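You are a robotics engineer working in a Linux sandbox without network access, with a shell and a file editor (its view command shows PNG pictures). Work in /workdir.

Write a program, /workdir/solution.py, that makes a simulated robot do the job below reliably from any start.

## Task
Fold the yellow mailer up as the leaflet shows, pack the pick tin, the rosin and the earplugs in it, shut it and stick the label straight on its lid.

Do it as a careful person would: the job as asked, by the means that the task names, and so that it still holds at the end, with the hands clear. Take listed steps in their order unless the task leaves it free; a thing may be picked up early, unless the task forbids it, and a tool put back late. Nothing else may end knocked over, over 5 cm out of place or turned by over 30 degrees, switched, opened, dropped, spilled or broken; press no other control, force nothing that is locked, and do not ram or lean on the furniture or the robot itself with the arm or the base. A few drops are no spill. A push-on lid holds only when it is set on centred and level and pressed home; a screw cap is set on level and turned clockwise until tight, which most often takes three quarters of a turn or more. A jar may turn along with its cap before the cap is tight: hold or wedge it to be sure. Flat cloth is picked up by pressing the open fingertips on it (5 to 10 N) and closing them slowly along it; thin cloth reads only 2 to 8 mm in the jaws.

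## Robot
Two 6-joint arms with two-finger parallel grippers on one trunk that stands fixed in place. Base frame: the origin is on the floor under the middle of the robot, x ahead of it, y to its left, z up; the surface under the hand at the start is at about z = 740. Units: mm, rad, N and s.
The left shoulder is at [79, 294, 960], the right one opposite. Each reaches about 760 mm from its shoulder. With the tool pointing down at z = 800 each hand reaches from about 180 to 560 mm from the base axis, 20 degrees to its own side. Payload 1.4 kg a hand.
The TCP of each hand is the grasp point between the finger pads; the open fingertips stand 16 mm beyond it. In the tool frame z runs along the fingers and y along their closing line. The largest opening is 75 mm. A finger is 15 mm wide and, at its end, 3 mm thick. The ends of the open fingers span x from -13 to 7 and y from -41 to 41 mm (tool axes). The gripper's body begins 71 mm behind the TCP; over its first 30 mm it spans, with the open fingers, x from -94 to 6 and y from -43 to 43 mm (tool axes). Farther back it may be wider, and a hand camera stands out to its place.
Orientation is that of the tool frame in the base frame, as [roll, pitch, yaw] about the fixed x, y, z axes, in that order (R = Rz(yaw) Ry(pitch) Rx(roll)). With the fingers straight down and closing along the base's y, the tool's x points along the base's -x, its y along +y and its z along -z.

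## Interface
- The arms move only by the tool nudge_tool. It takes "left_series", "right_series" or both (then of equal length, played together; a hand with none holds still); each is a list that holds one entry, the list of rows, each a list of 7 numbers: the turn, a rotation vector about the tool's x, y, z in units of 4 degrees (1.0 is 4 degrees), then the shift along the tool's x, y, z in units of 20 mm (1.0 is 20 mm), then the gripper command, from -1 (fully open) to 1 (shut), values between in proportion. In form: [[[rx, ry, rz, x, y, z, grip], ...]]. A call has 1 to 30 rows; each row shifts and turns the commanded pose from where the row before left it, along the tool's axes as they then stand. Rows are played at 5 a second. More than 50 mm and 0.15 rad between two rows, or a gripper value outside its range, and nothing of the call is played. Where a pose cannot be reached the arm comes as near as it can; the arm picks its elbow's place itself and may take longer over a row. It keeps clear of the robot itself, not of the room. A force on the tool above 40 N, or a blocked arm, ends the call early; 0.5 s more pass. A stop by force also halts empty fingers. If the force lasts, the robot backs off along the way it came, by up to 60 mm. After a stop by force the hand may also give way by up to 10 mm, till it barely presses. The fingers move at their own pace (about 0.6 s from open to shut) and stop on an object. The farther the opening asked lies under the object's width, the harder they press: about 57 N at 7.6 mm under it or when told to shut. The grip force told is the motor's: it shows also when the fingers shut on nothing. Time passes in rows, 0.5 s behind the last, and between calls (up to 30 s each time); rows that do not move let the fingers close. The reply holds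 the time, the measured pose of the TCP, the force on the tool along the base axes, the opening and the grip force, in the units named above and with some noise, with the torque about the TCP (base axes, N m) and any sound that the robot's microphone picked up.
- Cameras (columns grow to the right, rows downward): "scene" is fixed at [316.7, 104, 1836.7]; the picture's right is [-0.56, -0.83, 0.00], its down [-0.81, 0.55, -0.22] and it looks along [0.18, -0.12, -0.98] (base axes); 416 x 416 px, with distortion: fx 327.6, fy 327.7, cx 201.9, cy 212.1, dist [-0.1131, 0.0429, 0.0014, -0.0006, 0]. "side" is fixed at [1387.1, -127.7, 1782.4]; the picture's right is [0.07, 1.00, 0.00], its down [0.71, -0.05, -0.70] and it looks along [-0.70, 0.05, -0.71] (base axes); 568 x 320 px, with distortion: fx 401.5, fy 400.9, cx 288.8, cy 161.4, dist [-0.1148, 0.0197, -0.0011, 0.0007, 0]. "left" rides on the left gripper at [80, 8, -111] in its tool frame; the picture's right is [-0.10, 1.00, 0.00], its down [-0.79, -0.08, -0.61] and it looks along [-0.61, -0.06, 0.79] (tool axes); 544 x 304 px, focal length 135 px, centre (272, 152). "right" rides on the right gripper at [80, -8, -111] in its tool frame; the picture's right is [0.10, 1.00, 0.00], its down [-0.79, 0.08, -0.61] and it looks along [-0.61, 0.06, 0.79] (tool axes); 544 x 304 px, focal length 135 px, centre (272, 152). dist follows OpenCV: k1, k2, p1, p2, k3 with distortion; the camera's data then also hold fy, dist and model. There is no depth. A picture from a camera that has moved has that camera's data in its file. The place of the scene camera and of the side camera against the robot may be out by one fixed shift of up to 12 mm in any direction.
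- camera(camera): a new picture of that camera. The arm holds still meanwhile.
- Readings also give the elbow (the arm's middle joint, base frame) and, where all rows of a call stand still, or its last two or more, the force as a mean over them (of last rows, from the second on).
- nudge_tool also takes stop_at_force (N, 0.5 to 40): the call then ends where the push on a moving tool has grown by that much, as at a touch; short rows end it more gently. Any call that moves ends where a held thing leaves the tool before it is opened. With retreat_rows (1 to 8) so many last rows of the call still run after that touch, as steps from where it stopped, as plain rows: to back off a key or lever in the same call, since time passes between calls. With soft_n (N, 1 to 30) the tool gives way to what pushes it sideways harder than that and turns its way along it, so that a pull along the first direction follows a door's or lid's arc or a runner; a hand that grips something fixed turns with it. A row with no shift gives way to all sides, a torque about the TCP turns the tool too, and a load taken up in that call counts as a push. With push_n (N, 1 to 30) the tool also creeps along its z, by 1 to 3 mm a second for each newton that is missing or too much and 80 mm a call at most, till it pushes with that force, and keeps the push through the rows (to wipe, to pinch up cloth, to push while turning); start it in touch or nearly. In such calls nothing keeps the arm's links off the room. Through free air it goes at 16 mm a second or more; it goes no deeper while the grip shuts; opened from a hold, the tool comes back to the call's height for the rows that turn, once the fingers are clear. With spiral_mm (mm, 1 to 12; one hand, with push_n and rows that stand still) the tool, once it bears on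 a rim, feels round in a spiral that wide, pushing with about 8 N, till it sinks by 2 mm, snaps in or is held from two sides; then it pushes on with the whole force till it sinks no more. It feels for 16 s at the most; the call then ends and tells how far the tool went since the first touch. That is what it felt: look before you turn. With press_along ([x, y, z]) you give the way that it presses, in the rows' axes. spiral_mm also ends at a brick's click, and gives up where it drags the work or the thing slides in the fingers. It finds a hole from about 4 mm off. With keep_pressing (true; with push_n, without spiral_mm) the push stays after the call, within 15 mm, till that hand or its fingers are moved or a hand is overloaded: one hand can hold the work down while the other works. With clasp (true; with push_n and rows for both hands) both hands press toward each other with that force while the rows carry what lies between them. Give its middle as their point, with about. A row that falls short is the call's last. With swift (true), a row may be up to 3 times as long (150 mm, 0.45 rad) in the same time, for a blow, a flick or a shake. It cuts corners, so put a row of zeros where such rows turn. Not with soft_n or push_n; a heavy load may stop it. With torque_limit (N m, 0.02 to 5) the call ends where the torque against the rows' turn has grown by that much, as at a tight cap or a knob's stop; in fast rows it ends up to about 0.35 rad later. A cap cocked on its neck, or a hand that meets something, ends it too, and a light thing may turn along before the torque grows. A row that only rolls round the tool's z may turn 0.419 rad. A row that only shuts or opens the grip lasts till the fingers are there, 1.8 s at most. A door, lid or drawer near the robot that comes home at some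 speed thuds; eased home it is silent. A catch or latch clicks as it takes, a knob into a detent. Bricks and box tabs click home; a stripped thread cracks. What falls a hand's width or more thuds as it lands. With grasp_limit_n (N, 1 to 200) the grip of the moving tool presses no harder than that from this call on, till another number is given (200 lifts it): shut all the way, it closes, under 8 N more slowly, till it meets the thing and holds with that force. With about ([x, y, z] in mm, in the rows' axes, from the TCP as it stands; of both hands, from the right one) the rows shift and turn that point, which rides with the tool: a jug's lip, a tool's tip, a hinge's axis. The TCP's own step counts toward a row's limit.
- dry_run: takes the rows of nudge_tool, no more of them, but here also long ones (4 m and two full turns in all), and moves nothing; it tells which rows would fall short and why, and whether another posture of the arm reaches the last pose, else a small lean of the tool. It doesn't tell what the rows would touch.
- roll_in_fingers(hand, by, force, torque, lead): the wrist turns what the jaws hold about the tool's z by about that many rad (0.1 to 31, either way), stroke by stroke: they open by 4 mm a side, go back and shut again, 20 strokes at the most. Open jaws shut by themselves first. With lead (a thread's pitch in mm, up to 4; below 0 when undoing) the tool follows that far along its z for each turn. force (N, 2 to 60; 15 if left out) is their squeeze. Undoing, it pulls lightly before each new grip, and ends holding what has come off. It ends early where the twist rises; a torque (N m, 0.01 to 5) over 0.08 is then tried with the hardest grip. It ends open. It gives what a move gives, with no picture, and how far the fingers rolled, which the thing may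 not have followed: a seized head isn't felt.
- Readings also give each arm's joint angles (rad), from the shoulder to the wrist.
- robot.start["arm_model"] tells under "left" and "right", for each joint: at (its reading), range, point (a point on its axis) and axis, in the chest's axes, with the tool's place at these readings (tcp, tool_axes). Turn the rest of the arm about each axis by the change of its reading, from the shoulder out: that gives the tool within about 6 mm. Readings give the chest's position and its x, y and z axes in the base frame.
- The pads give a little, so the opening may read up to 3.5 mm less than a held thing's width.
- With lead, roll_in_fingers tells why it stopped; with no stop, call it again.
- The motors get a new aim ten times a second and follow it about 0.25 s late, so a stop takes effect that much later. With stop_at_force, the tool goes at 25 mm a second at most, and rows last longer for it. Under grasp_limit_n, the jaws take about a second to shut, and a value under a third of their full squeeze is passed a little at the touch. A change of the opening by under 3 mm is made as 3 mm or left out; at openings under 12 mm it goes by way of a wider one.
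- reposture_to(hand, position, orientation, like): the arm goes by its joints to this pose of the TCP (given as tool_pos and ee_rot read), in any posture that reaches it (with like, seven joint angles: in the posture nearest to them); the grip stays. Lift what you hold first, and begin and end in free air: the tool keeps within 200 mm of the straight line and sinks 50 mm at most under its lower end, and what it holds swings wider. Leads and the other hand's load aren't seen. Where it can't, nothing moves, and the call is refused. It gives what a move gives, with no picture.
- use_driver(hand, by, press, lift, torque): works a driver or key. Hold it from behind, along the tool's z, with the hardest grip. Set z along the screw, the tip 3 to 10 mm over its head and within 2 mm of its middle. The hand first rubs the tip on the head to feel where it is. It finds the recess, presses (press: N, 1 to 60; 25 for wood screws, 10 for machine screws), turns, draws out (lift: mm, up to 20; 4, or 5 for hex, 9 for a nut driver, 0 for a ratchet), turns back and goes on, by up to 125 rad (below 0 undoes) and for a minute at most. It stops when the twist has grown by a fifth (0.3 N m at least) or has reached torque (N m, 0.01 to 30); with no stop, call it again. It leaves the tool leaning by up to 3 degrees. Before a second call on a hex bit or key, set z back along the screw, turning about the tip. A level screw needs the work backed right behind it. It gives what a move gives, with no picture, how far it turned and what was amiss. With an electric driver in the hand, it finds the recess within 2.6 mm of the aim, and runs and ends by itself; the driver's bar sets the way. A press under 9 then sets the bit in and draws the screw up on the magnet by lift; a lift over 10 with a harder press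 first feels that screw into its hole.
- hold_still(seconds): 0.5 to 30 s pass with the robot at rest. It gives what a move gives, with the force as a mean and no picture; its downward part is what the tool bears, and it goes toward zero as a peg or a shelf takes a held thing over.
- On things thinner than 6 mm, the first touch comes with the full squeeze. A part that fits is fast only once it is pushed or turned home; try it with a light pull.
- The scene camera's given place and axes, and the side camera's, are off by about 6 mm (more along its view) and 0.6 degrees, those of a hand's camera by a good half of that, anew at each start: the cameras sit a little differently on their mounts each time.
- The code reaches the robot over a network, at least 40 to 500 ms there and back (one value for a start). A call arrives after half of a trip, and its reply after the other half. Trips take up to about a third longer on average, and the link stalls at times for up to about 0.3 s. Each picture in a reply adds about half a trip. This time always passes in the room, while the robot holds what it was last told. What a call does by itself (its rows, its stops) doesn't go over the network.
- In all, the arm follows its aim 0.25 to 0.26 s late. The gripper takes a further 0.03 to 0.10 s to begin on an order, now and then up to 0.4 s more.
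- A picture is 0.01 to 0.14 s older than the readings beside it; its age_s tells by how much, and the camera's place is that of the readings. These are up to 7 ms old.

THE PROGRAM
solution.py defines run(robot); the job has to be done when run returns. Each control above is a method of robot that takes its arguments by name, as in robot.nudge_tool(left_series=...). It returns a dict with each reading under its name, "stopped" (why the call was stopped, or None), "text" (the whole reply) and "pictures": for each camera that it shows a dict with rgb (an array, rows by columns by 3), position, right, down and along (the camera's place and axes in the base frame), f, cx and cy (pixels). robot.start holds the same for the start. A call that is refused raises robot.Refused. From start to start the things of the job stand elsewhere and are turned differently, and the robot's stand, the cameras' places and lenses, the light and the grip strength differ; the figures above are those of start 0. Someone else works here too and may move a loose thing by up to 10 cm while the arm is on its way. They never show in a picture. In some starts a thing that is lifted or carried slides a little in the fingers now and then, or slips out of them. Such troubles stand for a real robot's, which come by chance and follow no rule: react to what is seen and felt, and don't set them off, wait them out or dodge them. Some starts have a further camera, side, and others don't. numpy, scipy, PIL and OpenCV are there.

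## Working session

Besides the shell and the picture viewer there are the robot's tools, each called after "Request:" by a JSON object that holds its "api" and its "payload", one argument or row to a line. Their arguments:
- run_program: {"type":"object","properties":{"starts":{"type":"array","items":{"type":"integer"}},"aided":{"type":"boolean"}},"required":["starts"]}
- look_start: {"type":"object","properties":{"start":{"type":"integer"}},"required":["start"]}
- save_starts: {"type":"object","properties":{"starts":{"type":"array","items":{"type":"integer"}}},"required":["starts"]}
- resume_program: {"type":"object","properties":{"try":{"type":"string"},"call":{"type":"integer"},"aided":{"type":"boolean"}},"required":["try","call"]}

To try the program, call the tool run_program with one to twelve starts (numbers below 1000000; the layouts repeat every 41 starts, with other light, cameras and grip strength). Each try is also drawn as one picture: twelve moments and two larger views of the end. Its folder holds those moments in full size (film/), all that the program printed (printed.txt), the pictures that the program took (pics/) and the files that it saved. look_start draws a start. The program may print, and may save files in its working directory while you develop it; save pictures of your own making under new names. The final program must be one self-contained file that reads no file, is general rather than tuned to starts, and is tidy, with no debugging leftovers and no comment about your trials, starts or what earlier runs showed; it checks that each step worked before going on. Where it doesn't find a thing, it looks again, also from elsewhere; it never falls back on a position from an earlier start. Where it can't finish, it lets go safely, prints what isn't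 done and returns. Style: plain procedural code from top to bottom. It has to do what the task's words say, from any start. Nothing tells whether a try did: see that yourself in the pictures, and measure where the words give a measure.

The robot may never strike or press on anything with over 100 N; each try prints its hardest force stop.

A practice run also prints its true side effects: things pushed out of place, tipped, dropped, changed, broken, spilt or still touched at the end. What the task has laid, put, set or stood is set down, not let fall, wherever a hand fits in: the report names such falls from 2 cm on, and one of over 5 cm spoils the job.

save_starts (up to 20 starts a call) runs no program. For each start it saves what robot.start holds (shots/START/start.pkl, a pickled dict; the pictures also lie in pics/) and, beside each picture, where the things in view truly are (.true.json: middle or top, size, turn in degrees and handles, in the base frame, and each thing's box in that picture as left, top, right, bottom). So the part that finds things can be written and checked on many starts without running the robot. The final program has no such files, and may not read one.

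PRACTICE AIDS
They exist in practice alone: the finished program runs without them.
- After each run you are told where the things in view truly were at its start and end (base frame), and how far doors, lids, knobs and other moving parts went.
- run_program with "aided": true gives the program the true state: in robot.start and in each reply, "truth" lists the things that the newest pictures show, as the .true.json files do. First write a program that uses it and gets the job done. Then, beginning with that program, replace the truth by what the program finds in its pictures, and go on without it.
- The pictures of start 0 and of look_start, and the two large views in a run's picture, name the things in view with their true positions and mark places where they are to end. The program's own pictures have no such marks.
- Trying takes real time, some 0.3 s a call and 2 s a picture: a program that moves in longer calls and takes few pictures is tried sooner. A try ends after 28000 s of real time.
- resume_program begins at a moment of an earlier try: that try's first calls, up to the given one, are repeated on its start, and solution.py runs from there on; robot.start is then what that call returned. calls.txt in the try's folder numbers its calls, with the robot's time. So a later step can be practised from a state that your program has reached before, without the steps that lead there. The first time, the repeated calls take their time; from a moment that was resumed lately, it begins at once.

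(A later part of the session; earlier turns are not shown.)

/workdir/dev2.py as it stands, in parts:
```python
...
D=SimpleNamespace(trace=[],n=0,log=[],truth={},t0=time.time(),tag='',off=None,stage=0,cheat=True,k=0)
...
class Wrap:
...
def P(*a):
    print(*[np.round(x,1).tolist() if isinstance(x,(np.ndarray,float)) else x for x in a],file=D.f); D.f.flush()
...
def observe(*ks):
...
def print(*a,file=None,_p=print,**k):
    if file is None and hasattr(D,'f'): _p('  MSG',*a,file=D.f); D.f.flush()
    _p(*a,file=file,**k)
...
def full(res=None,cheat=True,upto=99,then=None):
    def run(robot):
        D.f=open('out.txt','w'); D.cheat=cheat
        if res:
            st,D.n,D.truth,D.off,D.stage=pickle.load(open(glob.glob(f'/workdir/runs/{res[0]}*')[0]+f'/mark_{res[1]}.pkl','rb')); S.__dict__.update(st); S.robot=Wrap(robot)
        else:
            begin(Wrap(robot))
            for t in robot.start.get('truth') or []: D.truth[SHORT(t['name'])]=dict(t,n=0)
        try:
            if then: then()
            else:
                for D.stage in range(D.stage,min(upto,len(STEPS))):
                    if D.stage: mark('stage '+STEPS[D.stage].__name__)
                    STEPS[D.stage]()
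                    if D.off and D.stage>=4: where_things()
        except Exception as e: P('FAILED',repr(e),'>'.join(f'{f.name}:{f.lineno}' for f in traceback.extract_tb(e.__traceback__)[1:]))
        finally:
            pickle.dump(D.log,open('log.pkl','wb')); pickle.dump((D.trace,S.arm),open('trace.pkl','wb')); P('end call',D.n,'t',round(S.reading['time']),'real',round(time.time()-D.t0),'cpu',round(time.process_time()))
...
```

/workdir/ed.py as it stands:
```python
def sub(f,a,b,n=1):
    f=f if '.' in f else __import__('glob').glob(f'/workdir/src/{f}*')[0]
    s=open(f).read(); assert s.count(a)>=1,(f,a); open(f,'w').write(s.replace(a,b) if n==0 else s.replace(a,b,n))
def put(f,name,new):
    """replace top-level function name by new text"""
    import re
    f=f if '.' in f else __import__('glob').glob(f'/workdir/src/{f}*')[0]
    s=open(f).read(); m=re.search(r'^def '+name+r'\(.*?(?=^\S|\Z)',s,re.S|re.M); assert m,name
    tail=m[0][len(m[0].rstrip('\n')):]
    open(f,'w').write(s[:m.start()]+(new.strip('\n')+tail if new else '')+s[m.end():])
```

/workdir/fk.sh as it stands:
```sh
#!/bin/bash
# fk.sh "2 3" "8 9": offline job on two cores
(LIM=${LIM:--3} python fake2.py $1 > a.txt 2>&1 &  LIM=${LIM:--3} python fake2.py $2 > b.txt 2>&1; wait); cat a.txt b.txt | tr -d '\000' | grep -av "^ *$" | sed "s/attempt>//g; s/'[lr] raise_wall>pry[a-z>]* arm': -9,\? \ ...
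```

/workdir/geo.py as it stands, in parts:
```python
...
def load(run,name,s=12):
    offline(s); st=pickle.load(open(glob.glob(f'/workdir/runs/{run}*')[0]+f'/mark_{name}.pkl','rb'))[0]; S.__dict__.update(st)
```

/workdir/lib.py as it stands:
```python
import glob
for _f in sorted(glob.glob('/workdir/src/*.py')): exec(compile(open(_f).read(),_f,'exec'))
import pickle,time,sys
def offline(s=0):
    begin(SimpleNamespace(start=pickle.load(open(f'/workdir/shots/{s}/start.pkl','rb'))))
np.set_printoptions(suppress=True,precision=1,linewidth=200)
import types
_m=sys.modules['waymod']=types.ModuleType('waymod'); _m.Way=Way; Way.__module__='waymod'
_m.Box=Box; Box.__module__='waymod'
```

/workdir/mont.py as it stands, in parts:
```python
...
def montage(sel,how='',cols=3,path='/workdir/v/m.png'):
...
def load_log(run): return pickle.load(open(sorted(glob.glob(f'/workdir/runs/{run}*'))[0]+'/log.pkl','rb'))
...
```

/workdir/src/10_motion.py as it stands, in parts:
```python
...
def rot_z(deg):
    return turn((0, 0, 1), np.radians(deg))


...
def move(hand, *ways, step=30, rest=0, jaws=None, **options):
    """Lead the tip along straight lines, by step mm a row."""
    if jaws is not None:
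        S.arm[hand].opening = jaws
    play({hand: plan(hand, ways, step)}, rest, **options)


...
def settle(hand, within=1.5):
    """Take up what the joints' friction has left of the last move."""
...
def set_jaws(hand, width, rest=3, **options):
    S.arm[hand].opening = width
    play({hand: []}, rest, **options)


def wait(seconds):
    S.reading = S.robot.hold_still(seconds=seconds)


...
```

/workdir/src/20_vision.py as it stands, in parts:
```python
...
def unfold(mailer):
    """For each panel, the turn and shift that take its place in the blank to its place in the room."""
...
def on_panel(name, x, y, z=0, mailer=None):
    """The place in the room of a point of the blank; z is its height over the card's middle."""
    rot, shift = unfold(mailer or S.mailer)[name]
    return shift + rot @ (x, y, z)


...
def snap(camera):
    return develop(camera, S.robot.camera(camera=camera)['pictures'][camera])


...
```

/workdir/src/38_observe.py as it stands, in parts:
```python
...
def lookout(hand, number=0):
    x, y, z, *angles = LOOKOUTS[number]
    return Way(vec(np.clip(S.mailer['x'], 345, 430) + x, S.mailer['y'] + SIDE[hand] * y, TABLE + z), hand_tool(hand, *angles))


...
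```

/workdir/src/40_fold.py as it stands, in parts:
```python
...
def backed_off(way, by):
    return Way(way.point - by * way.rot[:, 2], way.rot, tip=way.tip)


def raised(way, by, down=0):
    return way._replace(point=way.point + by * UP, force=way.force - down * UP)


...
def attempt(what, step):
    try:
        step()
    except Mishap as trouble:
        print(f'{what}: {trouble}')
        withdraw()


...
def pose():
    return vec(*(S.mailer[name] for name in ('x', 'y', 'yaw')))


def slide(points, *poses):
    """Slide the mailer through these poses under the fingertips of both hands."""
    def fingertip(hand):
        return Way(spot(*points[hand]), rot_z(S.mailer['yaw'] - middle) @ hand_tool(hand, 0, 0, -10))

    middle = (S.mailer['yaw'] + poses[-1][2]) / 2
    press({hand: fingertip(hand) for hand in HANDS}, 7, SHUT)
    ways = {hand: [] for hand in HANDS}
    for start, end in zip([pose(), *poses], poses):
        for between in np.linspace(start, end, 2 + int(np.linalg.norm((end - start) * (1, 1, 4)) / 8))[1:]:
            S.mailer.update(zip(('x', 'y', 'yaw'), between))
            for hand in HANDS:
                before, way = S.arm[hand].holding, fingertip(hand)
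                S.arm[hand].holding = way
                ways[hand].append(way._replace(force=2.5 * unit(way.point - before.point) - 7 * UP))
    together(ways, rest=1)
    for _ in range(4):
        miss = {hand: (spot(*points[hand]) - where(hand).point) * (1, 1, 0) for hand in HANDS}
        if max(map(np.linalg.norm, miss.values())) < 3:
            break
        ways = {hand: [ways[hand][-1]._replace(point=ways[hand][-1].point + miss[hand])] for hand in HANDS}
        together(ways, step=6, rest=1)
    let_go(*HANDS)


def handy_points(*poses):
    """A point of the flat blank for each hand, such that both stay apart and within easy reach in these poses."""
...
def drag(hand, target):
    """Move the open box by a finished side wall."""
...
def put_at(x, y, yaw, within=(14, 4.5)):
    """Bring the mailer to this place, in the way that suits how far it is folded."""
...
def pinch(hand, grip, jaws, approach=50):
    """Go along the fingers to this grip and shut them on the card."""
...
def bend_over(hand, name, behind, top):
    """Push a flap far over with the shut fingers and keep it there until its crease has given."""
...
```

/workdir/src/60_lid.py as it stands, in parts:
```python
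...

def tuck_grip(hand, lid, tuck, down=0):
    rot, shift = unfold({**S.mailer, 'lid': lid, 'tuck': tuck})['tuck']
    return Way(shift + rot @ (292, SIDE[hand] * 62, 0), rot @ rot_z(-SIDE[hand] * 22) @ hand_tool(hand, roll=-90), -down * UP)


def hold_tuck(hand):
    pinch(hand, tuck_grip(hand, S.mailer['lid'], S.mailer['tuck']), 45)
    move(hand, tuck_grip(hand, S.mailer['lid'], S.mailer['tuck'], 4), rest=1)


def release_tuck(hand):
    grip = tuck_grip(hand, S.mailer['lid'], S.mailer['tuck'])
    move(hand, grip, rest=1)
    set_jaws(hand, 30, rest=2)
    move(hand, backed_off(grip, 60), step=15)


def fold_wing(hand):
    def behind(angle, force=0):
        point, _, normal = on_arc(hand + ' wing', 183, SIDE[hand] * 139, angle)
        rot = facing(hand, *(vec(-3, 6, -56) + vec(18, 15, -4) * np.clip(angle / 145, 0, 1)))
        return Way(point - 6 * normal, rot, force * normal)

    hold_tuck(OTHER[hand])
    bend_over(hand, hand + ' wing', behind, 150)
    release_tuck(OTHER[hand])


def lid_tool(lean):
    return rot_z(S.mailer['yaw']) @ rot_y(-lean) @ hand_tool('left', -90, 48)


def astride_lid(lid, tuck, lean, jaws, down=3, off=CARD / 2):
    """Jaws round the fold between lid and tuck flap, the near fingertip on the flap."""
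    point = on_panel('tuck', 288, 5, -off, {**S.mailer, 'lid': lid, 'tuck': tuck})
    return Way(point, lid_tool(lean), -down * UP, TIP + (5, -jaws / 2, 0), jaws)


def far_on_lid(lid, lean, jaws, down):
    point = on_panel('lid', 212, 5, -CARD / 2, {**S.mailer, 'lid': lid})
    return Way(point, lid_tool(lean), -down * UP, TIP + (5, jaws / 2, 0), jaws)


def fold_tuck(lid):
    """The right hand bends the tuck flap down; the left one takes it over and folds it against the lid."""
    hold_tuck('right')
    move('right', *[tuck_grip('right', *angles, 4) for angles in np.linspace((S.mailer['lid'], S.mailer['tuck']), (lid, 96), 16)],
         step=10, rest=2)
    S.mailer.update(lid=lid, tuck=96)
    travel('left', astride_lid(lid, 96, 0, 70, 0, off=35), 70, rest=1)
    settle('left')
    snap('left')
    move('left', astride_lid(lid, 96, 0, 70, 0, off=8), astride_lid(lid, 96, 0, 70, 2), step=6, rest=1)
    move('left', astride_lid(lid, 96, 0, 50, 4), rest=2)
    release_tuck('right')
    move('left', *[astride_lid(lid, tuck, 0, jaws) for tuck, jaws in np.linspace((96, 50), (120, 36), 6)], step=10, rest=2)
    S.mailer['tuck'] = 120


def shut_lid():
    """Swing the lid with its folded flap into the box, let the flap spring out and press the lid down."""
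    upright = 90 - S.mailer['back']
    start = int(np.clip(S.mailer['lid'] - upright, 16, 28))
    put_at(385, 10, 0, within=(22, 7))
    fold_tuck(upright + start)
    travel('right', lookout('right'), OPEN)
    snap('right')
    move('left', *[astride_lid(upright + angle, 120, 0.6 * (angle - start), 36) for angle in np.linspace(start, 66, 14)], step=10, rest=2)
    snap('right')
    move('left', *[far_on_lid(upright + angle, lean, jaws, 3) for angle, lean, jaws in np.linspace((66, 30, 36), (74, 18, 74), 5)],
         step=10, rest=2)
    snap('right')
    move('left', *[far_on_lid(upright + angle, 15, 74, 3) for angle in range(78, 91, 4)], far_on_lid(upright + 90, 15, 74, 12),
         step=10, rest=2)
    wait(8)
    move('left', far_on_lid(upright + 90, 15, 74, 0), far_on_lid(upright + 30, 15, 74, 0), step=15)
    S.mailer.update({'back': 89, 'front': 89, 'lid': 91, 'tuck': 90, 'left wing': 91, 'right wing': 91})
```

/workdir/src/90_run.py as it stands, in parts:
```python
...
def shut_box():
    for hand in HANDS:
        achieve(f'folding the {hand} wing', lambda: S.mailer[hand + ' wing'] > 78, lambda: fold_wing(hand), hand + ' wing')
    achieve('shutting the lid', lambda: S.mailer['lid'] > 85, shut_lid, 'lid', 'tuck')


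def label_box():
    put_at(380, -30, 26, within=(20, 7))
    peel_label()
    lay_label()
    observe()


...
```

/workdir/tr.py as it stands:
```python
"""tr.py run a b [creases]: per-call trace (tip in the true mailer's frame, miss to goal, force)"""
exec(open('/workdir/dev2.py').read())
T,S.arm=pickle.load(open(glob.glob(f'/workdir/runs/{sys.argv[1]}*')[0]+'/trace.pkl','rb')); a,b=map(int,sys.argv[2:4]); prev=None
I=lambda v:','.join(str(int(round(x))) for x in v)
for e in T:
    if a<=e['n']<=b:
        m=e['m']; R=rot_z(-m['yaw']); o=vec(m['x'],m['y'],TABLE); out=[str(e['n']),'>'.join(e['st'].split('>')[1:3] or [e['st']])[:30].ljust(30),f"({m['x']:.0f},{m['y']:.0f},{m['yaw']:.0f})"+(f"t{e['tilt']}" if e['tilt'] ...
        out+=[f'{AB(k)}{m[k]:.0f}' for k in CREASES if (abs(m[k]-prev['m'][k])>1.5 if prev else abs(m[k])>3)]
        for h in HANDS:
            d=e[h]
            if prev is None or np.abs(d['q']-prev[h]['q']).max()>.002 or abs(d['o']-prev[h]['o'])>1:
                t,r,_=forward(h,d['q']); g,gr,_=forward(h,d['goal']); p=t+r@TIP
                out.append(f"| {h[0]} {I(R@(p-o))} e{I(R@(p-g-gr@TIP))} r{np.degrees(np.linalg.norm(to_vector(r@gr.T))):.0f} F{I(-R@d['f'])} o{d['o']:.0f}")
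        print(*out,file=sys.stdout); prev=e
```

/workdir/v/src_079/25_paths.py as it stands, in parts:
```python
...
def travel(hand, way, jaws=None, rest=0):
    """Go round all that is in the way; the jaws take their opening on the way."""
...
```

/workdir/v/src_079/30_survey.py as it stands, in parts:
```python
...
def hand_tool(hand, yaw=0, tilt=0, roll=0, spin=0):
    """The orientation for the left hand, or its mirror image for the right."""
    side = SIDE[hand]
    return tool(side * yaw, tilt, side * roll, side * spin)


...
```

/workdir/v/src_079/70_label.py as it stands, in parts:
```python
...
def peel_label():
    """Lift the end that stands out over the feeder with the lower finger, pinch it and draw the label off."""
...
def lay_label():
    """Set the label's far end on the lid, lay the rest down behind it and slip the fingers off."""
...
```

```bash
cd /workdir; python - <<'E'
from ed import *
put('60','tuck_grip','''
def tuck_grip(hand, lid, tuck, down=0, askew=22, spin=0):
    rot, shift = unfold({**S.mailer, 'lid': lid, 'tuck': tuck})['tuck']
    return Way(shift + rot @ (295, SIDE[hand] * 62, 0), rot @ rot_z(-SIDE[hand] * askew) @ hand_tool(hand, 0, 0, -90, spin),
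               -down * UP)
''')
put('60','hold_tuck','')
put('60','release_tuck','')
sub('60',"""    hold_tuck(OTHER[hand])
    bend_over(hand, hand + ' wing', behind, 150)
    release_tuck(OTHER[hand])
""","""    other = OTHER[hand]
    grip = tuck_grip(other, S.mailer['lid'], S.mailer['tuck'])
    pinch(other, grip, 45)
    move(other, raised(grip, 0, down=4), rest=1)
    bend_over(hand, hand + ' wing', behind, 150)
    move(other, grip, rest=1)
    set_jaws(other, 30, rest=2)
    move(other, backed_off(grip, 60), step=15)
""")
put('60','fold_tuck','''
def fold_tuck(lid):
    """The right hand bends the tuck flap down; the left one takes it over and folds it against the lid."""
    def grip(lid, tuck, down=4):
        return tuck_grip('right', lid, tuck, down, 10, 180)

    start = S.mailer['lid'], S.mailer['tuck']
    pinch('right', grip(*start, 0), 45)
    move('right', *[grip(*angles) for angles in np.linspace(start, (lid, 90), 16)], step=10, rest=2)
    S.mailer.update(lid=lid, tuck=90)
    travel('left', astride_lid(lid, 90, 0, 70, 0, off=35), 70, rest=1)
    settle('left')
    snap('left')
    move('left', astride_lid(lid, 90, 0, 70, 0, off=8), astride_lid(lid, 90, 0, 70, 2), step=6, rest=1)
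    move('left', astride_lid(lid, 90, 0, 50, 4), rest=2)
    move('right', grip(lid, 90, 0), jaws=18, rest=3)
    move('right', backed_off(grip(lid, 90, 0), 60), step=12)
    snap('right')
    move('left', *[astride_lid(lid, tuck, 0, jaws) for tuck, jaws in np.linspace((90, 50), (120, 36), 7)], step=10, rest=2)
    S.mailer['tuck'] = 120
''')
sub('60',"put_at(385, 10, 0, within=(22, 7))","put_at(390, 10, 5, within=(22, 8))")
E
./fk.sh "0 2" "7 18"
python - <<'E'
from ed import *
sub('dev2.py',"""        if res:
            st,D.n,D.truth,D.off,D.stage=pickle.load(open(glob.glob(f'/workdir/runs/{res[0]}*')[0]+f'/mark_{res[1]}.pkl','rb')); S.__dict__.update(st); S.robot=Wrap(robot)
""","""        if res:
            for r,c in res:
                z=pickle.load(open(f'/workdir/runs/{r}/mark_{c}.pkl','rb'))
                if abs(z[0]['reading']['time']-robot.start['time'])<3 and np.allclose(z[0]['reading']['left_joint angles'],robot.start['left_joint angles'],atol=.01): break
            else: raise Exception('no mark')
            st,D.n,D.truth,D.off,D.stage=z; S.__dict__.update(st); S.robot=Wrap(robot); P('resumed',r,c)
""")
E
for s in 0 2 7 18 10 3 26; do echo $s $(grep -a "bending the tuck" runs/081_start$s/out.txt | head -1); done; ls runs/081_start0 | head -50 | tr '\n' ' '
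```

```text
0 [385.   0.] end call 419 t 1094  
     {pushes: 3, }
2 [385.  30.] end call 427 t 1114  
     {pushes: 3, l make_room>push_item>hold STRETCH: 67, l make_room>push_item STRETCH: 63, raise_wall>pinch SLACK: 4}
7 [385.   0.] end call 421 t 1114  
     {pushes: 3, raise_wall>put_at SLACK: 7, }
18 [385.   0.] end call 398 t 1061  
     {pushes: 1, raise_wall>put_at SLACK: 7, }
0 == 646 t1250 r1785 bending the tuck flap
2 == 626 t1367 r1916 bending the tuck flap
7 == 652 t1499 r2112 bending the tuck flap
18 == 667 t1323 r1857 bending the tuck flap
10 == 731 t1696 r2455 bending the tuck flap
3 == 759 t1520 r2199 bending the tuck flap
26 == 841 t1619 r2441 bending the tuck flap
calls.txt film film.png log.pkl mark_101.pkl mark_177.pkl mark_234.pkl mark_262.pkl mark_277.pkl mark_292.pkl mark_307.pkl mark_320.pkl mark_333.pkl mark_360.pkl mark_38.pkl mark_380.pkl mark_418.pkl mark_444.pkl mark_466.pkl mark_493.pkl mark_522.pkl mark_548.pkl mark_577.pkl mark_605.pkl mark_625.pkl mark_646.pkl mark_665.pkl mark_680.pkl mark_695.pkl mark_710.pkl out.txt pics printed.txt solution.py trace.pkl 
```

```bash
cd /workdir; python - <<'E'
from ed import *
put('40','put_at','''
def shift_mailer(target):
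    """Move the mailer in the way that suits how far it is folded."""
    if S.mailer['lid'] > 80:
        slide({hand: (0, SIDE[hand] * 78, HEIGHT) for hand in HANDS}, target, roll=-24)
    elif S.latched:
        drag(S.latched[0], target)
    elif S.mailer['back'] > 15:
        slide({hand: (0, SIDE[hand] * (225 if S.mailer[hand + ' inner'] < 8 else 140), CARD) for hand in HANDS}, target)
    else:
        poses = pose() * (1, 0, 1) + (0, target[1], 0), target
        slide(handy_points(pose(), *poses), *poses)


def put_at(x, y, yaw, within=(14, 4.5)):
    """Bring the mailer to this place, unless a half-folded side wall leaves no hold for that."""
    for _ in range(4):
        if np.hypot(*(pose()[:2] - (x, y))) < within[0] and abs(S.mailer['yaw'] - yaw) < within[1]:
            return
        if not S.latched and max(S.mailer[hand + ' outer'] for hand in HANDS) > 15:
            return
        attempt('moving the mailer', lambda: shift_mailer(vec(x, y, yaw)))
        observe()
''')
sub('40','def slide(points, *poses):','def slide(points, *poses, roll=-10):')
sub('40','hand_tool(hand, 0, 0, -10))\n\n    middle','hand_tool(hand, 0, 0, roll))\n\n    middle')
sub('90',"""    put_at(380, -30, 26, within=(20, 7))
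    peel_label()
    lay_label()
""","""    put_at(380, -30, 26, within=(20, 7))
    peel_label()
    snap('right')
    lay_label()
""")
E
./fk.sh "0" "18"
cat > solution.py <<'E'
exec(open('/workdir/dev2.py').read())
run=full(res=[('081_start0',646),('081_start2',626),('081_start7',652),('081_start18',667),('081_start10',731)])
E
```

```text
0 [385.   0.] end call 419 t 1093  
     {pushes: 3, }
18 [385.   0.] end call 398 t 1061  
     {pushes: 1, raise_wall>put_at SLACK: 7, }
```

Request:
{"api": "resume_program", "payload": {
  "try": "081_start0",
  "call": 646,
  "aided": true
}}

```text
start 0: the program ran to its end; ended at 1560 s after 184 calls; force stops 0; side effects: none; picture: runs/082_start0/film.png
truly, at the start (base frame, mm): yellow mailer middle [432.0, -45.0, 741.0], turned -74.0 degrees; pick tin middle [311.0, 261.0, 748.0], turned -69.0 degrees; yellow mailer inside top [436.0, -44.0, 743.0], turned -74.0 degrees; rosin middle [543.0, 288.0, 748.0], turned -124.0 degrees; earplugs middle [421.0, 304.0, 748.0], turned -96.0 degrees; label middle [408.0, -421.0, 815.0], turned -97.0 degrees; yellow mailer left inner wall middle [373.0, 167.0, 741.0], turned to 0.0 degrees (shut 90.0, open 0.0); yellow mailer front wall middle [340.0, -71.0, 741.0], turned to 0.0 degrees (shut 90.0, open 0.0); yellow mailer left wall top middle [383.0, 129.0, 741.0], turned to 0.0 degrees (shut 90.0, open 0.0); yellow mailer right front ear middle [375.0, -193.0, 741.0], turned to -0.0 degrees (shut 90.0, open 0.0); yellow mailer left outer wall middle [394.0, 90.0, 741.0], turned to -0.0 degrees (shut 90.0, open 0.0); yellow mailer left front ear middle [307.0, 51.0, 741.0], turned to -0.0 degrees (shut 90.0, open 0.0); yellow mailer right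 outer wall middle [470.0, -181.0, 741.0], turned to -0.0 degrees (shut 90.0, open 0.0); yellow mailer left back ear middle [489.0, 102.0, 741.0], turned to 0.0 degrees (shut 90.0, open 0.0); yellow mailer right wall top middle [481.0, -220.0, 741.0], turned to 0.0 degrees (shut 90.0, open 0.0); yellow mailer right inner wall middle [492.0, -258.0, 741.0], turned to 0.0 degrees (shut 90.0, open 0.0)
truly, at the end (base frame, mm): yellow mailer middle [457.0, -80.0, 741.0], turned -71.0 degrees; pick tin middle [476.0, -116.0, 751.0], turned 17.0 degrees; yellow mailer inside top [461.0, -78.0, 743.0], turned -71.0 degrees; rosin middle [433.0, -38.0, 751.0], turned -163.0 degrees; earplugs middle [473.0, -110.0, 768.0], turned -162.0 degrees; label middle [408.0, -421.0, 815.0], turned -97.0 degrees; yellow mailer left wall top middle [424.0, 15.0, 815.0], turned to 92.6 degrees (shut 90.0, open 0.0); yellow mailer right lid wing middle [483.0, -168.0, 825.0], turned to 89.5 degrees (shut 90.0, open 0.0); yellow mailer left lid wing middle [423.0, 3.0, 825.0], turned to 95.2 degrees (shut 90.0, open 0.0); yellow mailer right wall top middle [490.0, -174.0, 816.0], turned to 82.3 degrees (shut 90.0, open 0.0); yellow mailer right front ear middle [460.0, -185.0, 777.0], turned to 89.5 degrees (shut 90.0, open 0.0); yellow mailer left back ear middle [454.0, 25.0, 777.0], turned to 89.5 degrees (shut 90.0, open 0.0); yellow mailer left outer wall middle [423.0, 18.0, 779.0], turned to 89.7 degrees (shut 90.0, open 0.0); label feeder middle [446.0, -425.0, 777.0], turned -97.0 degrees; yellow mailer left inner wall middle [425.0, 11.0, 779.0], turned to 86.8 degrees (shut 90.0, open 0.0); yellow mailer right outer wall middle [491.0, -177.0, 779.0], turned to 89.7 degrees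 (shut 90.0, open 0.0)
truly, parts that move: yellow mailer left inner wall turns from 90 (shut) to 0 (open) degrees: 0 at the start, 0 to 127.7 on the way, 86.8 at the end; yellow mailer front wall turns from 90 (shut) to 0 (open) degrees: 0 at the start, 0 to 142.8 on the way, 90.8 at the end; yellow mailer left wall top turns from 90 (shut) to 0 (open) degrees: 0 at the start, -2.3 to 94.8 on the way, 92.6 at the end; yellow mailer right front ear turns from 90 (shut) to 0 (open) degrees: -0 at the start, -23.5 to 150.2 on the way, 89.5 at the end; yellow mailer left outer wall turns from 90 (shut) to 0 (open) degrees: -0 at the start, -0 to 90.4 on the way, 89.7 at the end; yellow mailer left front ear turns from 90 (shut) to 0 (open) degrees: -0 at the start, -1.2 to 143.5 on the way, 89.5 at the end; yellow mailer right outer wall turns from 90 (shut) to 0 (open) degrees: -0 at the start, -0 to 90.4 on the way, 89.7 at the end; yellow mailer left back ear turns from 90 (shut) to 0 (open) degrees: 0 at the start, -12.4 to 140.5 on the way, 89.5 at the end
shutting the lid: the right hand cannot reach [ 411. -171.  868.]
shutting the lid: the right hand cannot reach [ 410. -213.  864.]
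```

```bash
cd /workdir; python o2.py 082 -
```

```text
## 0 resumed 081_start0 646 
@646 shutting lid (409,-0,1.3) front91 back91 lid55 tuck56 LFE90 LBE90 LW96 LO90 LR86 LI93 RFE90 RBE90 RW90 RO90 RR84 RI96 [0.9] @680  (452,-66,17.3) lid46 tuck50 [0.8 x+3] @711  (456,-32,26.3) lid55 [0.9] (442,-23,26.3) lid51 [0.9 y+3] (441,-28,28.3) LR92 LI87 [0.9] (442,-32,26.3)  [0.8] MSG shutting the lid: the right hand cannot reach [ 411. -171.  868.] (442,-32,26.3)  [0.9] @772  (448,-47,24.3)  [0.8] (453,-58,22.3)  [0.9] (457,-67,20.3)  [0.8] (461,-79,18.3)  [0.8] MSG shutting the lid: the right hand cannot reach [ 410. -213.  864.] (461,-79,18.3)  [0.9] FAILED GiveUp('shutting the lid') shut_box:43>achieve:78>achieve:93 end call 830 t 1560 real 1833 cpu 11 
```

```bash
cd /workdir; python tr.py 082_start0 644 730 | cut -c1-200; python - <<'E'
exec(open('/workdir/mont.py').read().split("if sys.argv[0]")[0])
L=load_log('082_start0')
print([(e['n'],e['cam']) for e in L if 640<e['n']<715])
montage([e for e in L if 646<e['n']<715 and e['cam']!='scene'][:12])
E
```

```text
647 shut_lid:68>fold_tuck:48       (392,-6,2) front89 back90 LFE90 LBE90 LW96 LO90 LR86 LI93 RFE90 RBE90 RW91 RO90 RR84 RI96 | l 14,211,164 e3,-3,4 r2 F-1,0,-1 o75 | r 66,-112,244 e1,-1,-2 r1 F2,-3,-1
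648 shut_lid:68>fold_tuck:48       (392,-6,2) | l 13,211,164 e3,-3,4 r2 F-2,0,0 o75 | r 63,-101,243 e-1,-1,-1 r0 F-3,2,0 o45
649 shut_lid:68>fold_tuck:48       (392,-6,2) | r 65,-100,243 e1,0,-1 r0 F-2,0,0 o45
650 shut_lid:68>fold_tuck:48       (392,-6,2) | r 63,-101,243 e-1,-1,-1 r0 F1,-1,1 o45
651 shut_lid:68>fold_tuck:48       (392,-6,2) | r 64,-100,243 e0,0,-1 r0 F-2,1,1 o45
652 shut_lid:68>fold_tuck:48       (392,-6,2) | r 63,-62,237 e-1,0,0 r0 F-2,1,1 o45
653 shut_lid:68>fold_tuck:48       (392,-5,2) | r 63,-63,238 e-1,0,0 r0 F-1,1,0 o2
654 shut_lid:68>fold_tuck:49       (392,-6,3) lid15 tuck86 | l 17,212,163 e3,-3,3 r2 F-1,-1,0 o75 | r -22,-63,175 e-4,-1,1 r4 F0,1,-4 o2
655 shut_lid:68>fold_tuck:49       (392,-6,3) tuck88 | r -23,-63,172 e-5,-1,-2 r1 F0,0,-5 o2
656 shut_lid:68>fold_tuck:51       (392,-6,3) | l 17,0,222 e2,-2,9 r2 F2,-1,1 o70 | r -24,-62,172 e-6,0,-2 r1 F-1,0,-4 o2
657 shut_lid:68>fold_tuck:52       (392,-6,3) | l 16,-1,214 e1,-2,2 r1 F1,-1,0 o70
658 shut_lid:68>fold_tuck:52       (392,-6,3) | l 16,2,219 e1,0,6 r1 F-1,0,0 o70
659 shut_lid:68>fold_tuck:52       (392,-6,3) | l 17,1,216 e2,-1,3 r1 F2,-1,-1 o70 | r -24,-62,172 e-6,0,-2 r1 F0,1,-5 o2
661 shut_lid:68>fold_tuck:54       (392,-6,3) | l 24,2,181 e0,1,0 r0 F-2,1,-2 o70
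662 shut_lid:68>fold_tuck:55       (392,-6,3) | l 12,4,180 e-3,2,-1 r1 F-2,1,-2 o50 | r -24,-62,171 e-6,0,-2 r1 F0,0,-4 o2
663 shut_lid:68>fold_tuck:56       (392,-6,3) | l 12,4,180 e-3,2,0 r1 F-1,1,-3 o50 | r -24,-62,171 e-6,0,-2 r1 F1,1,-1 o18
664 shut_lid:68>fold_tuck:57       (392,-6,3) | l 11,4,180 e-3,2,-1 r1 F-1,2,-2 o50 | r -31,-121,171 e-1,0,1 r0 F-2,0,1 o19
666 shut_lid:68>fold_tuck:59       (392,-6,3) tuck102 | l 15,-4,173 e-2,-5,11 r2 F1,0,-5 o35 | r -31,-121,171 e-2,-1,0 r0 F-1,0,1 o19
667 shut_lid:69>travel:123         (392,-6,3) | l 15,-4,173 e-3,-5,10 r2 F2,-1,-4 o35 | r -14,-215,162 e-1,-1,2 r0 F2,0,2 o75
669 shut_lid:71                    (408,-3,2) lid75 tuck81 | l -51,-4,94 e-6,-3,-1 r1 F0,0,-3 o35 | r -25,-218,163 e-1,-1,3 r0 F1,1,1 o75
671 shut_lid:73                    (408,-2,2) lid71 tuck62 | l -64,-1,95 e5,0,4 r1 F0,0,-1 o74 | r -25,-219,164 e0,-1,4 r1 F1,0,1 o75
673 shut_lid:76                    (408,-2,2) lid87 tuck49 | l -72,2,70 e1,3,-1 r1 F-1,0,-12 o74
674 shut_lid:78                    (408,-2,2) tuck45 | l -72,1,70 e1,3,-1 r1 F-1,0,-11 o74 | r -24,-218,164 e1,0,4 r1 F0,0,1 o75
675 shut_lid:79                    (408,-2,2) lid55 tuck56 | l -27,-5,150 e4,-4,11 r2 F0,-1,1 o74 | r -24,-218,165 e1,0,5 r1 F-1,0,0 o75
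676 attempt:79><lambda             (409,-0,1) | l -7,206,168 e5,-4,8 r2 F1,1,1 o74
677 attempt:79><lambda             (409,-0,1) | r -22,-220,164 e1,0,4 r1 F0,1,0 o75
681 shut_lid:68>fold_tuck:48       (409,-0,1) | l -6,206,169 e6,-3,9 r2 F1,0,0 o74 | r -92,-111,116 e-3,0,-4 r1 F0,1,-2 o45
682 shut_lid:68>fold_tuck:48       (409,-0,1) | r -86,-99,118 e1,1,-2 r0 F0,0,1 o45
683 shut_lid:68>fold_tuck:48       (409,-0,1) | r -88,-100,121 e0,-1,0 r0 F-1,-1,2 o45
684 shut_lid:68>fold_tuck:48       (409,-0,1) | l -5,206,170 e7,-4,10 r2 F0,1,0 o74 | r -80,-62,124 e1,0,1 r0 F0,1,0 o45
685 shut_lid:68>fold_tuck:48       (412,-9,0)t4z8 lid59 tuck52 | r -84,-53,126 e-1,2,3 r1 F1,0,0 o2
686 shut_lid:68>fold_tuck:49       (427,-10,0)t4z7 lid46 tuck69 | r -64,-53,146 e-9,-1,-9 r3 F2,0,-1 o2
687 shut_lid:68>fold_tuck:51       (427,-10,0)t4z7 | l -29,11,202 e2,0,9 r2 F1,-1,-1 o70
688 shut_lid:68>fold_tuck:52       (427,-10,0)t4z7 | l -33,8,193 e-2,-3,0 r1 F1,-2,0 o70
689 shut_lid:68>fold_tuck:52       (427,-10,0)t4z7 | l -30,12,198 e1,0,4 r1 F-1,1,0 o70
690 shut_lid:68>fold_tuck:52       (427,-10,0)t4z7 | l -30,11,198 e0,-1,4 r1 F0,0,0 o70
692 shut_lid:68>fold_tuck:54       (428,-11,0)t4z7 | l -17,12,161 e-1,0,-3 r0 F1,-1,0 o70
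693 shut_lid:68>fold_tuck:55       (429,-11,0)t4z7 | l -30,19,153 e-3,7,-11 r2 F-3,1,0 o50 | r -64,-53,147 e-8,-1,-9 r3 F1,0,0 o2
694 shut_lid:68>fold_tuck:56       (428,-10,-1)t1z2 lid44 tuck64 | l -30,17,152 e-4,7,-11 r2 F-2,1,-1 o50 | r -59,-55,151 e-4,0,-5 r2 F0,0,1 o18
695 shut_lid:68>fold_tuck:57       (426,-40,-5) tuck62 | l -32,46,152 e-4,6,-11 r2 F-3,0,-1 o50 | r -58,-86,151 e-3,0,0 r1 F-1,0,0 o18
697 shut_lid:68>fold_tuck:59       (429,-45,-4)t2z4 lid48 | l -30,43,149 e-6,-1,1 r1 F4,-1,-2 o35
698 shut_lid:69>travel:123         (451,-66,17) lid50 | l -24,80,145 e-3,3,-3 r1 F2,-1,-1 o35 | r -86,-130,161 e-1,0,1 r1 F1,0,1 o75
700 shut_lid:71                    (452,-66,16) lid78 | l -52,86,91 e0,2,-2 r1 F-1,0,-2 o35 | r -85,-131,161 e-2,0,1 r0 F0,0,1 o75
702 shut_lid:73                    (452,-66,17) | l -74,94,88 e-1,2,-2 r1 F1,-2,-2 o74 | r -87,-130,161 e-1,0,1 r1 F0,0,1 o75
704 shut_lid:76                    (452,-66,17) lid87 tuck48 | l -78,95,71 e-1,2,0 r1 F0,0,-11 o74
705 shut_lid:78                    (452,-66,17) tuck44 | r -86,-130,162 e0,0,2 r1 F0,0,1 o75
706 shut_lid:79                    (452,-66,17) lid47 tuck50 | l -35,78,147 e3,-4,8 r2 F1,0,1 o74
707 attempt:79><lambda             (452,-66,17) | l 45,277,166 e2,-4,6 r2 F-2,1,2 o74
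708 attempt:79><lambda             (452,-66,17) | r -86,-130,162 e0,0,2 r1 F0,1,1 o75
712 shut_lid:67>put_at:176         (452,-67,17) | l 20,95,119 e5,-6,10 r2 F-2,1,-1 o40
713 shut_lid:67>put_at:176         (452,-67,17) lid79 LW99 | l 42,74,79 e26,-27,50 r10 F2,-2,-11 o40 | r -85,-129,163 e1,0,3 r1 F-1,1,0 o75
714 shut_lid:67>put_at:176         (457,-76,14) lid86 | l 41,92,78 e34,-20,49 r11 F1,-3,-10 o0
715 shut_lid:67>put_at:176         (456,-32,26) lid55 LW96 | l 31,108,77 e21,-47,47 r13 F0,2,-6 o0 | r -122,-143,163 e1,0,3 r1 F1,0,0 o75
716 shut_lid:67>put_at:176         (456,-32,26) | l 12,155,30 e2,1,0 r0 F0,0,0 o0
717 shut_lid:67>put_at:176         (456,-32,26) | l 11,157,29 e1,3,-1 r0 F0,0,0 o40 | r -123,-143,163 e0,1,3 r1 F1,0,1 o75
718 shut_lid:67>put_at:176         (456,-32,26) | l 13,150,118 e3,-4,9 r2 F-1,-1,2 o40 | r -122,-143,164 e1,0,4 r1 F1,0,0 o75
719 shut_lid:67>put_at:177         (456,-32,26) | l 58,255,169 e2,-4,9 r2 F2,0,-1 o75
720 shut_lid:67>put_at:177         (456,-32,26) | l 58,255,169 e3,-4,9 r2 F1,1,1 o75 | r -137,-126,160 e-1,0,0 r0 F-3,1,0 o75
724 shut_lid:67>put_at:176         (456,-32,26) | l 17,95,117 e1,-5,8 r2 F0,-2,0 o40
725 shut_lid:67>put_at:176         (457,-33,26) lid84 LW102 | l 33,74,79 e18,-28,50 r10 F3,-1,-12 o40
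726 shut_lid:67>put_at:176         (463,-42,24) lid87 LW98 | l 35,93,78 e26,-20,49 r10 F1,-2,-12 o0
727 shut_lid:67>put_at:176         (459,-27,26) lid66 | l 27,98,79 e22,-53,49 r14 F0,3,-6 o0
728 shut_lid:67>put_at:176         (459,-27,26) | l 27,99,78 e21,-52,48 r14 F1,4,-8 o0
729 shut_lid:67>put_at:176         (459,-27,26) | l 27,99,78 e22,-52,48 r14 F3,1,-14 o0
730 shut_lid:67>put_at:176         (459,-27,26) | l 27,99,77 e22,-52,48 r14 F4,0,-13 o0 | r -143,-129,159 e-2,0,-1 r0 F-2,0,1 o75
[(660, 'left'), (665, 'right'), (668, 'right'), (670, 'right'), (672, 'right'), (678, 'left'), (679, 'right'), (680, 'scene'), (691, 'left'), (696, 'right'), (699, 'right'), (701, 'right'), (703, 'right'), (709, 'left'), (710, 'right'), (711, 'scene')]
```

View /workdir/v/m.png

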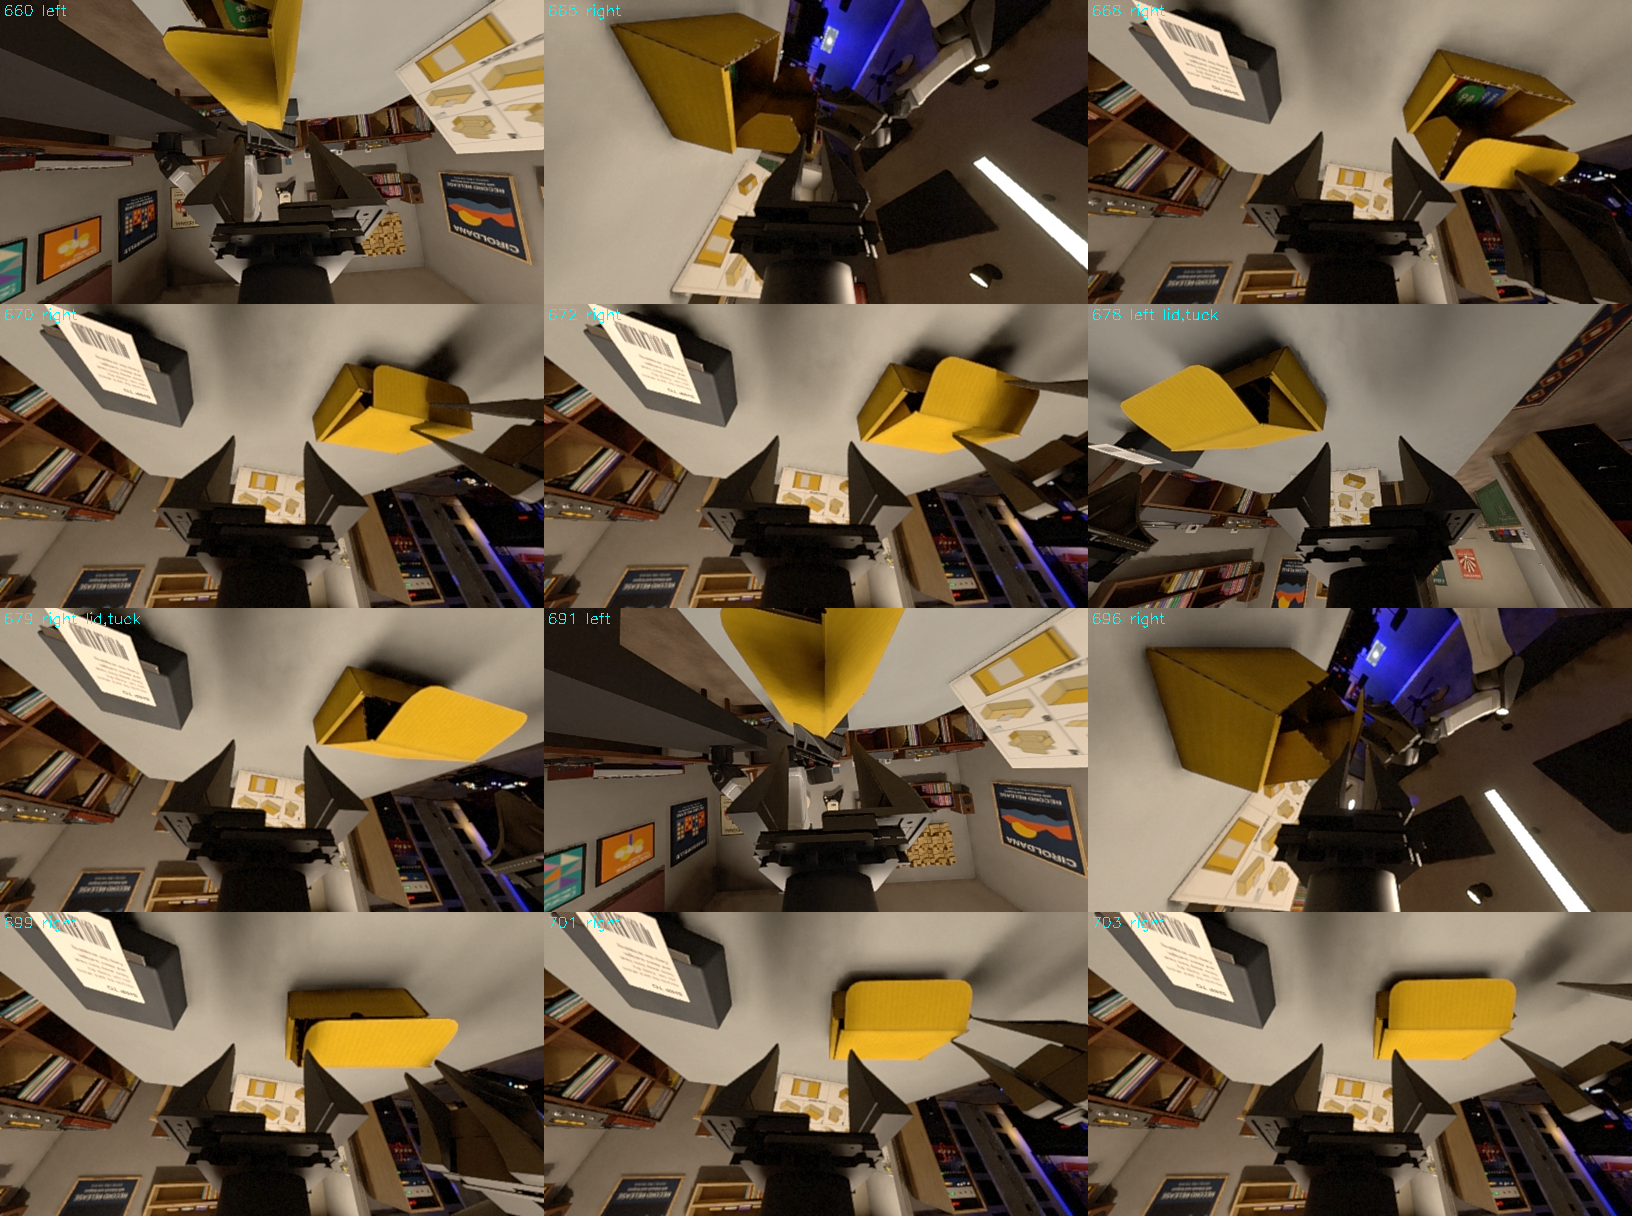

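```bash
cd /workdir; grep -a -i "click\|heard" runs/071_start12/out.txt | head -3; python - <<'E'
from ed import *
put('60','astride_lid','''
def astride_lid(lid, tuck, lean, jaws, down=4, off=CARD / 2):
    """Jaws round the fold between lid and tuck flap, the near fingertip on the flap."""
    point = on_panel('tuck', 299, 5, -off, {**S.mailer, 'lid': lid, 'tuck': tuck})
    return Way(point, lid_tool(lean), -down * UP, TIP + (5, -jaws / 2, 0), jaws)
''')
put('60','far_on_lid','''
def far_on_lid(lid, lean, jaws, down=3):
    point = on_panel('lid', 203, 5, -CARD / 2, {**S.mailer, 'lid': lid})
    return Way(point, lid_tool(lean), -down * UP, TIP + (5, jaws / 2, 0), jaws)


def between(*keys, parts=5):
    return [values for start, end in zip(keys, keys[1:]) for values in np.linspace(start, end, parts + 1)[1:]]
''')
put('60','fold_tuck','''
def fold_tuck(lid):
    """The right hand bends the tuck flap down; the left one takes it over and folds it against the lid."""
    def grip(lid, tuck, down=4):
        return tuck_grip('right', lid, tuck, down, 10, 180)

    start = S.mailer['lid'], S.mailer['tuck']
    pinch('right', grip(*start, 0), 45)
    move('right', *[grip(*angles) for angles in between(start, (lid, 92), parts=16)], step=10, rest=2)
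    S.mailer.update(lid=lid, tuck=92)
    travel('left', astride_lid(lid, 92, 0, OPEN, 0, off=35), OPEN, rest=1)
    move('left', astride_lid(lid, 92, 0, OPEN, 0, off=10), step=6, rest=1)
    settle('left', 3)
    move('left', astride_lid(lid, 92, 0, OPEN, 3), astride_lid(lid, 92, 0, 58), step=4, rest=2)
    snap('left')
    move('right', grip(lid, 92, 0), jaws=22, rest=3)
    move('right', backed_off(grip(lid, 92, 0), 60), step=12)
    travel('right', lookout('right'), OPEN)
    snap('right')
    for keys in (((92, 0, 58), (120, 0, 43)), ((120, 0, 43), (142, 8, 32))):
        move('left', *[astride_lid(lid, *values, 5) for values in between(*keys, parts=7)], step=10, rest=2)
        snap('right')
    S.mailer['tuck'] = 142
''')
put('60','shut_lid','''
def shut_lid():
    """Swing the lid with its folded flap into the box, let the flap spring out and press the lid down."""
    upright = 90 - S.mailer['back']
    start = np.clip(S.mailer['lid'], upright + 14, upright + 28)
    put_at(390, 10, 5, within=(22, 8))
    fold_tuck(start)
    for keys in (((start, 142, 8, 32, 4), (upright + 45, 142, 21, 32, 3)), ((upright + 45, 142, 21, 32, 3), (upright + 70, 142, 32, 32, 2))):
        move('left', *[astride_lid(*values) for values in between(*keys, parts=8)], step=10, rest=2)
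        snap('right')
    move('left', *[far_on_lid(upright + lid, *values) for lid, *values in between((70, 32, 32), (71, 10, 50), (73, 5, 74))],
         step=10, rest=2)
    snap('right')
    move('left', *[far_on_lid(upright + lid, 5, 74) for lid in range(76, 91, 3)], far_on_lid(upright + 90, 5, 74, 12), step=10, rest=2)
    wait(8)
    move('left', far_on_lid(upright + 90, 5, 74, 0), far_on_lid(upright + 30, 5, 74, 0), step=15)
    S.mailer.update({'back': 89, 'front': 89, 'lid': 91, 'tuck': 90, 'left wing': 91, 'right wing': 91})
''')
sub('40',"""        if not S.latched and max(S.mailer[hand + ' outer'] for hand in HANDS) > 15:
            return""","""        if 25 < S.mailer['lid'] < 80 or not S.latched and max(S.mailer[hand + ' outer'] for hand in HANDS) > 15:
            return""")
sub('40','unless a half-folded side wall leaves no hold for that','unless a half-folded side wall or lid leaves no hold for that')
sub('90',"shut_lid, 'lid', 'tuck')","shut_lid, 'lid', 'tuck', tries=1)")
E
./fk.sh "0" "18"
```

```text
0 [385.   0.] end call 421 t 1099  
     {pushes: 3, }
18 [385.   0.] end call 400 t 1067  
     {pushes: 1, raise_wall>put_at SLACK: 7, }
```

Request:
{"api": "resume_program", "payload": {
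  "try": "081_start0",
  "call": 646,
  "aided": true
}}

```text
start 0: the program ran to its end; ended at 1423 s after 95 calls; force stops 0; side effects: none; picture: runs/083_start0/film.png
truly, at the start (base frame, mm): yellow mailer middle [432.0, -45.0, 741.0], turned -74.0 degrees; pick tin middle [311.0, 261.0, 748.0], turned -69.0 degrees; yellow mailer inside top [436.0, -44.0, 743.0], turned -74.0 degrees; rosin middle [543.0, 288.0, 748.0], turned -124.0 degrees; earplugs middle [421.0, 304.0, 748.0], turned -96.0 degrees; label middle [408.0, -421.0, 815.0], turned -97.0 degrees; yellow mailer left inner wall middle [373.0, 167.0, 741.0], turned to 0.0 degrees (shut 90.0, open 0.0); yellow mailer front wall middle [340.0, -71.0, 741.0], turned to 0.0 degrees (shut 90.0, open 0.0); yellow mailer left wall top middle [383.0, 129.0, 741.0], turned to 0.0 degrees (shut 90.0, open 0.0); yellow mailer right front ear middle [375.0, -193.0, 741.0], turned to -0.0 degrees (shut 90.0, open 0.0); yellow mailer left outer wall middle [394.0, 90.0, 741.0], turned to -0.0 degrees (shut 90.0, open 0.0); yellow mailer left front ear middle [307.0, 51.0, 741.0], turned to -0.0 degrees (shut 90.0, open 0.0); yellow mailer right outer wall middle [470.0, -181.0, 741.0], turned to -0.0 degrees (shut 90.0, open 0.0); yellow mailer left back ear middle [489.0, 102.0, 741.0], turned to 0.0 degrees (shut 90.0, open 0.0); yellow mailer right wall top middle [481.0, -220.0, 741.0], turned to 0.0 degrees (shut 90.0, open 0.0); yellow mailer right inner wall middle [492.0, -258.0, 741.0], turned to 0.0 degrees (shut 90.0, open 0.0)
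truly, at the end (base frame, mm): yellow mailer middle [379.0, -28.0, 741.0], turned -69.0 degrees; label middle [388.0, -49.0, 815.0], turned -70.0 degrees; yellow mailer right wall top middle [415.0, -121.0, 816.0], turned to 83.4 degrees (shut 90.0, open 0.0); yellow mailer left wall top middle [344.0, 66.0, 816.0], turned to 86.2 degrees (shut 90.0, open 0.0); yellow mailer right outer wall middle [416.0, -124.0, 779.0], turned to 89.7 degrees (shut 90.0, open 0.0); yellow mailer left outer wall middle [343.0, 69.0, 779.0], turned to 89.6 degrees (shut 90.0, open 0.0); yellow mailer right lid wing middle [414.0, -113.0, 786.0], turned to 90.5 degrees (shut 90.0, open 0.0); yellow mailer right inner wall middle [413.0, -118.0, 780.0], turned to 96.0 degrees (shut 90.0, open 0.0); yellow mailer left lid wing middle [350.0, 57.0, 786.0], turned to 95.7 degrees (shut 90.0, open 0.0); yellow mailer left inner wall middle [345.0, 63.0, 780.0], turned to 93.2 degrees (shut 90.0, open 0.0); yellow mailer lid middle [380.0, -27.0, 813.0], turned to 91.5 degrees (shut 90.0, open 0.0); label feeder middle [446.0, -425.0, 777.0], turned -97.0 degrees; yellow mailer front wall middle [324.0, -49.0, 778.0], turned to 89.4 degrees (shut 90.0, open 0.0); yellow mailer tuck flap middle [327.0, -48.0, 777.0], turned to 88.2 degrees (shut 90.0, open 0.0); yellow mailer back wall middle [434.0, -7.0, 779.0], turned to 90.8 degrees (shut 90.0, open 0.0)
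truly, parts that move: yellow mailer left inner wall turns from 90 (shut) to 0 (open) degrees: 0 at the start, 0 to 93.2 on the way, 93.2 at the end; yellow mailer front wall turns from 90 (shut) to 0 (open) degrees: 0 at the start, 0 to 89.8 on the way, 89.4 at the end; yellow mailer left wall top turns from 90 (shut) to 0 (open) degrees: 0 at the start, 0 to 86.4 on the way, 86.2 at the end; yellow mailer right front ear turns from 90 (shut) to 0 (open) degrees: -0 at the start, -0 to -0 on the way, -0 at the end; yellow mailer left outer wall turns from 90 (shut) to 0 (open) degrees: -0 at the start, -0 to 89.7 on the way, 89.6 at the end; yellow mailer left front ear turns from 90 (shut) to 0 (open) degrees: -0 at the start, -0 to -0 on the way, -0 at the end; yellow mailer right outer wall turns from 90 (shut) to 0 (open) degrees: -0 at the start, -0 to 89.7 on the way, 89.7 at the end; yellow mailer left back ear turns from 90 (shut) to 0 (open) degrees: 0 at the start, 0 to 0 on the way, 0 at the end
```

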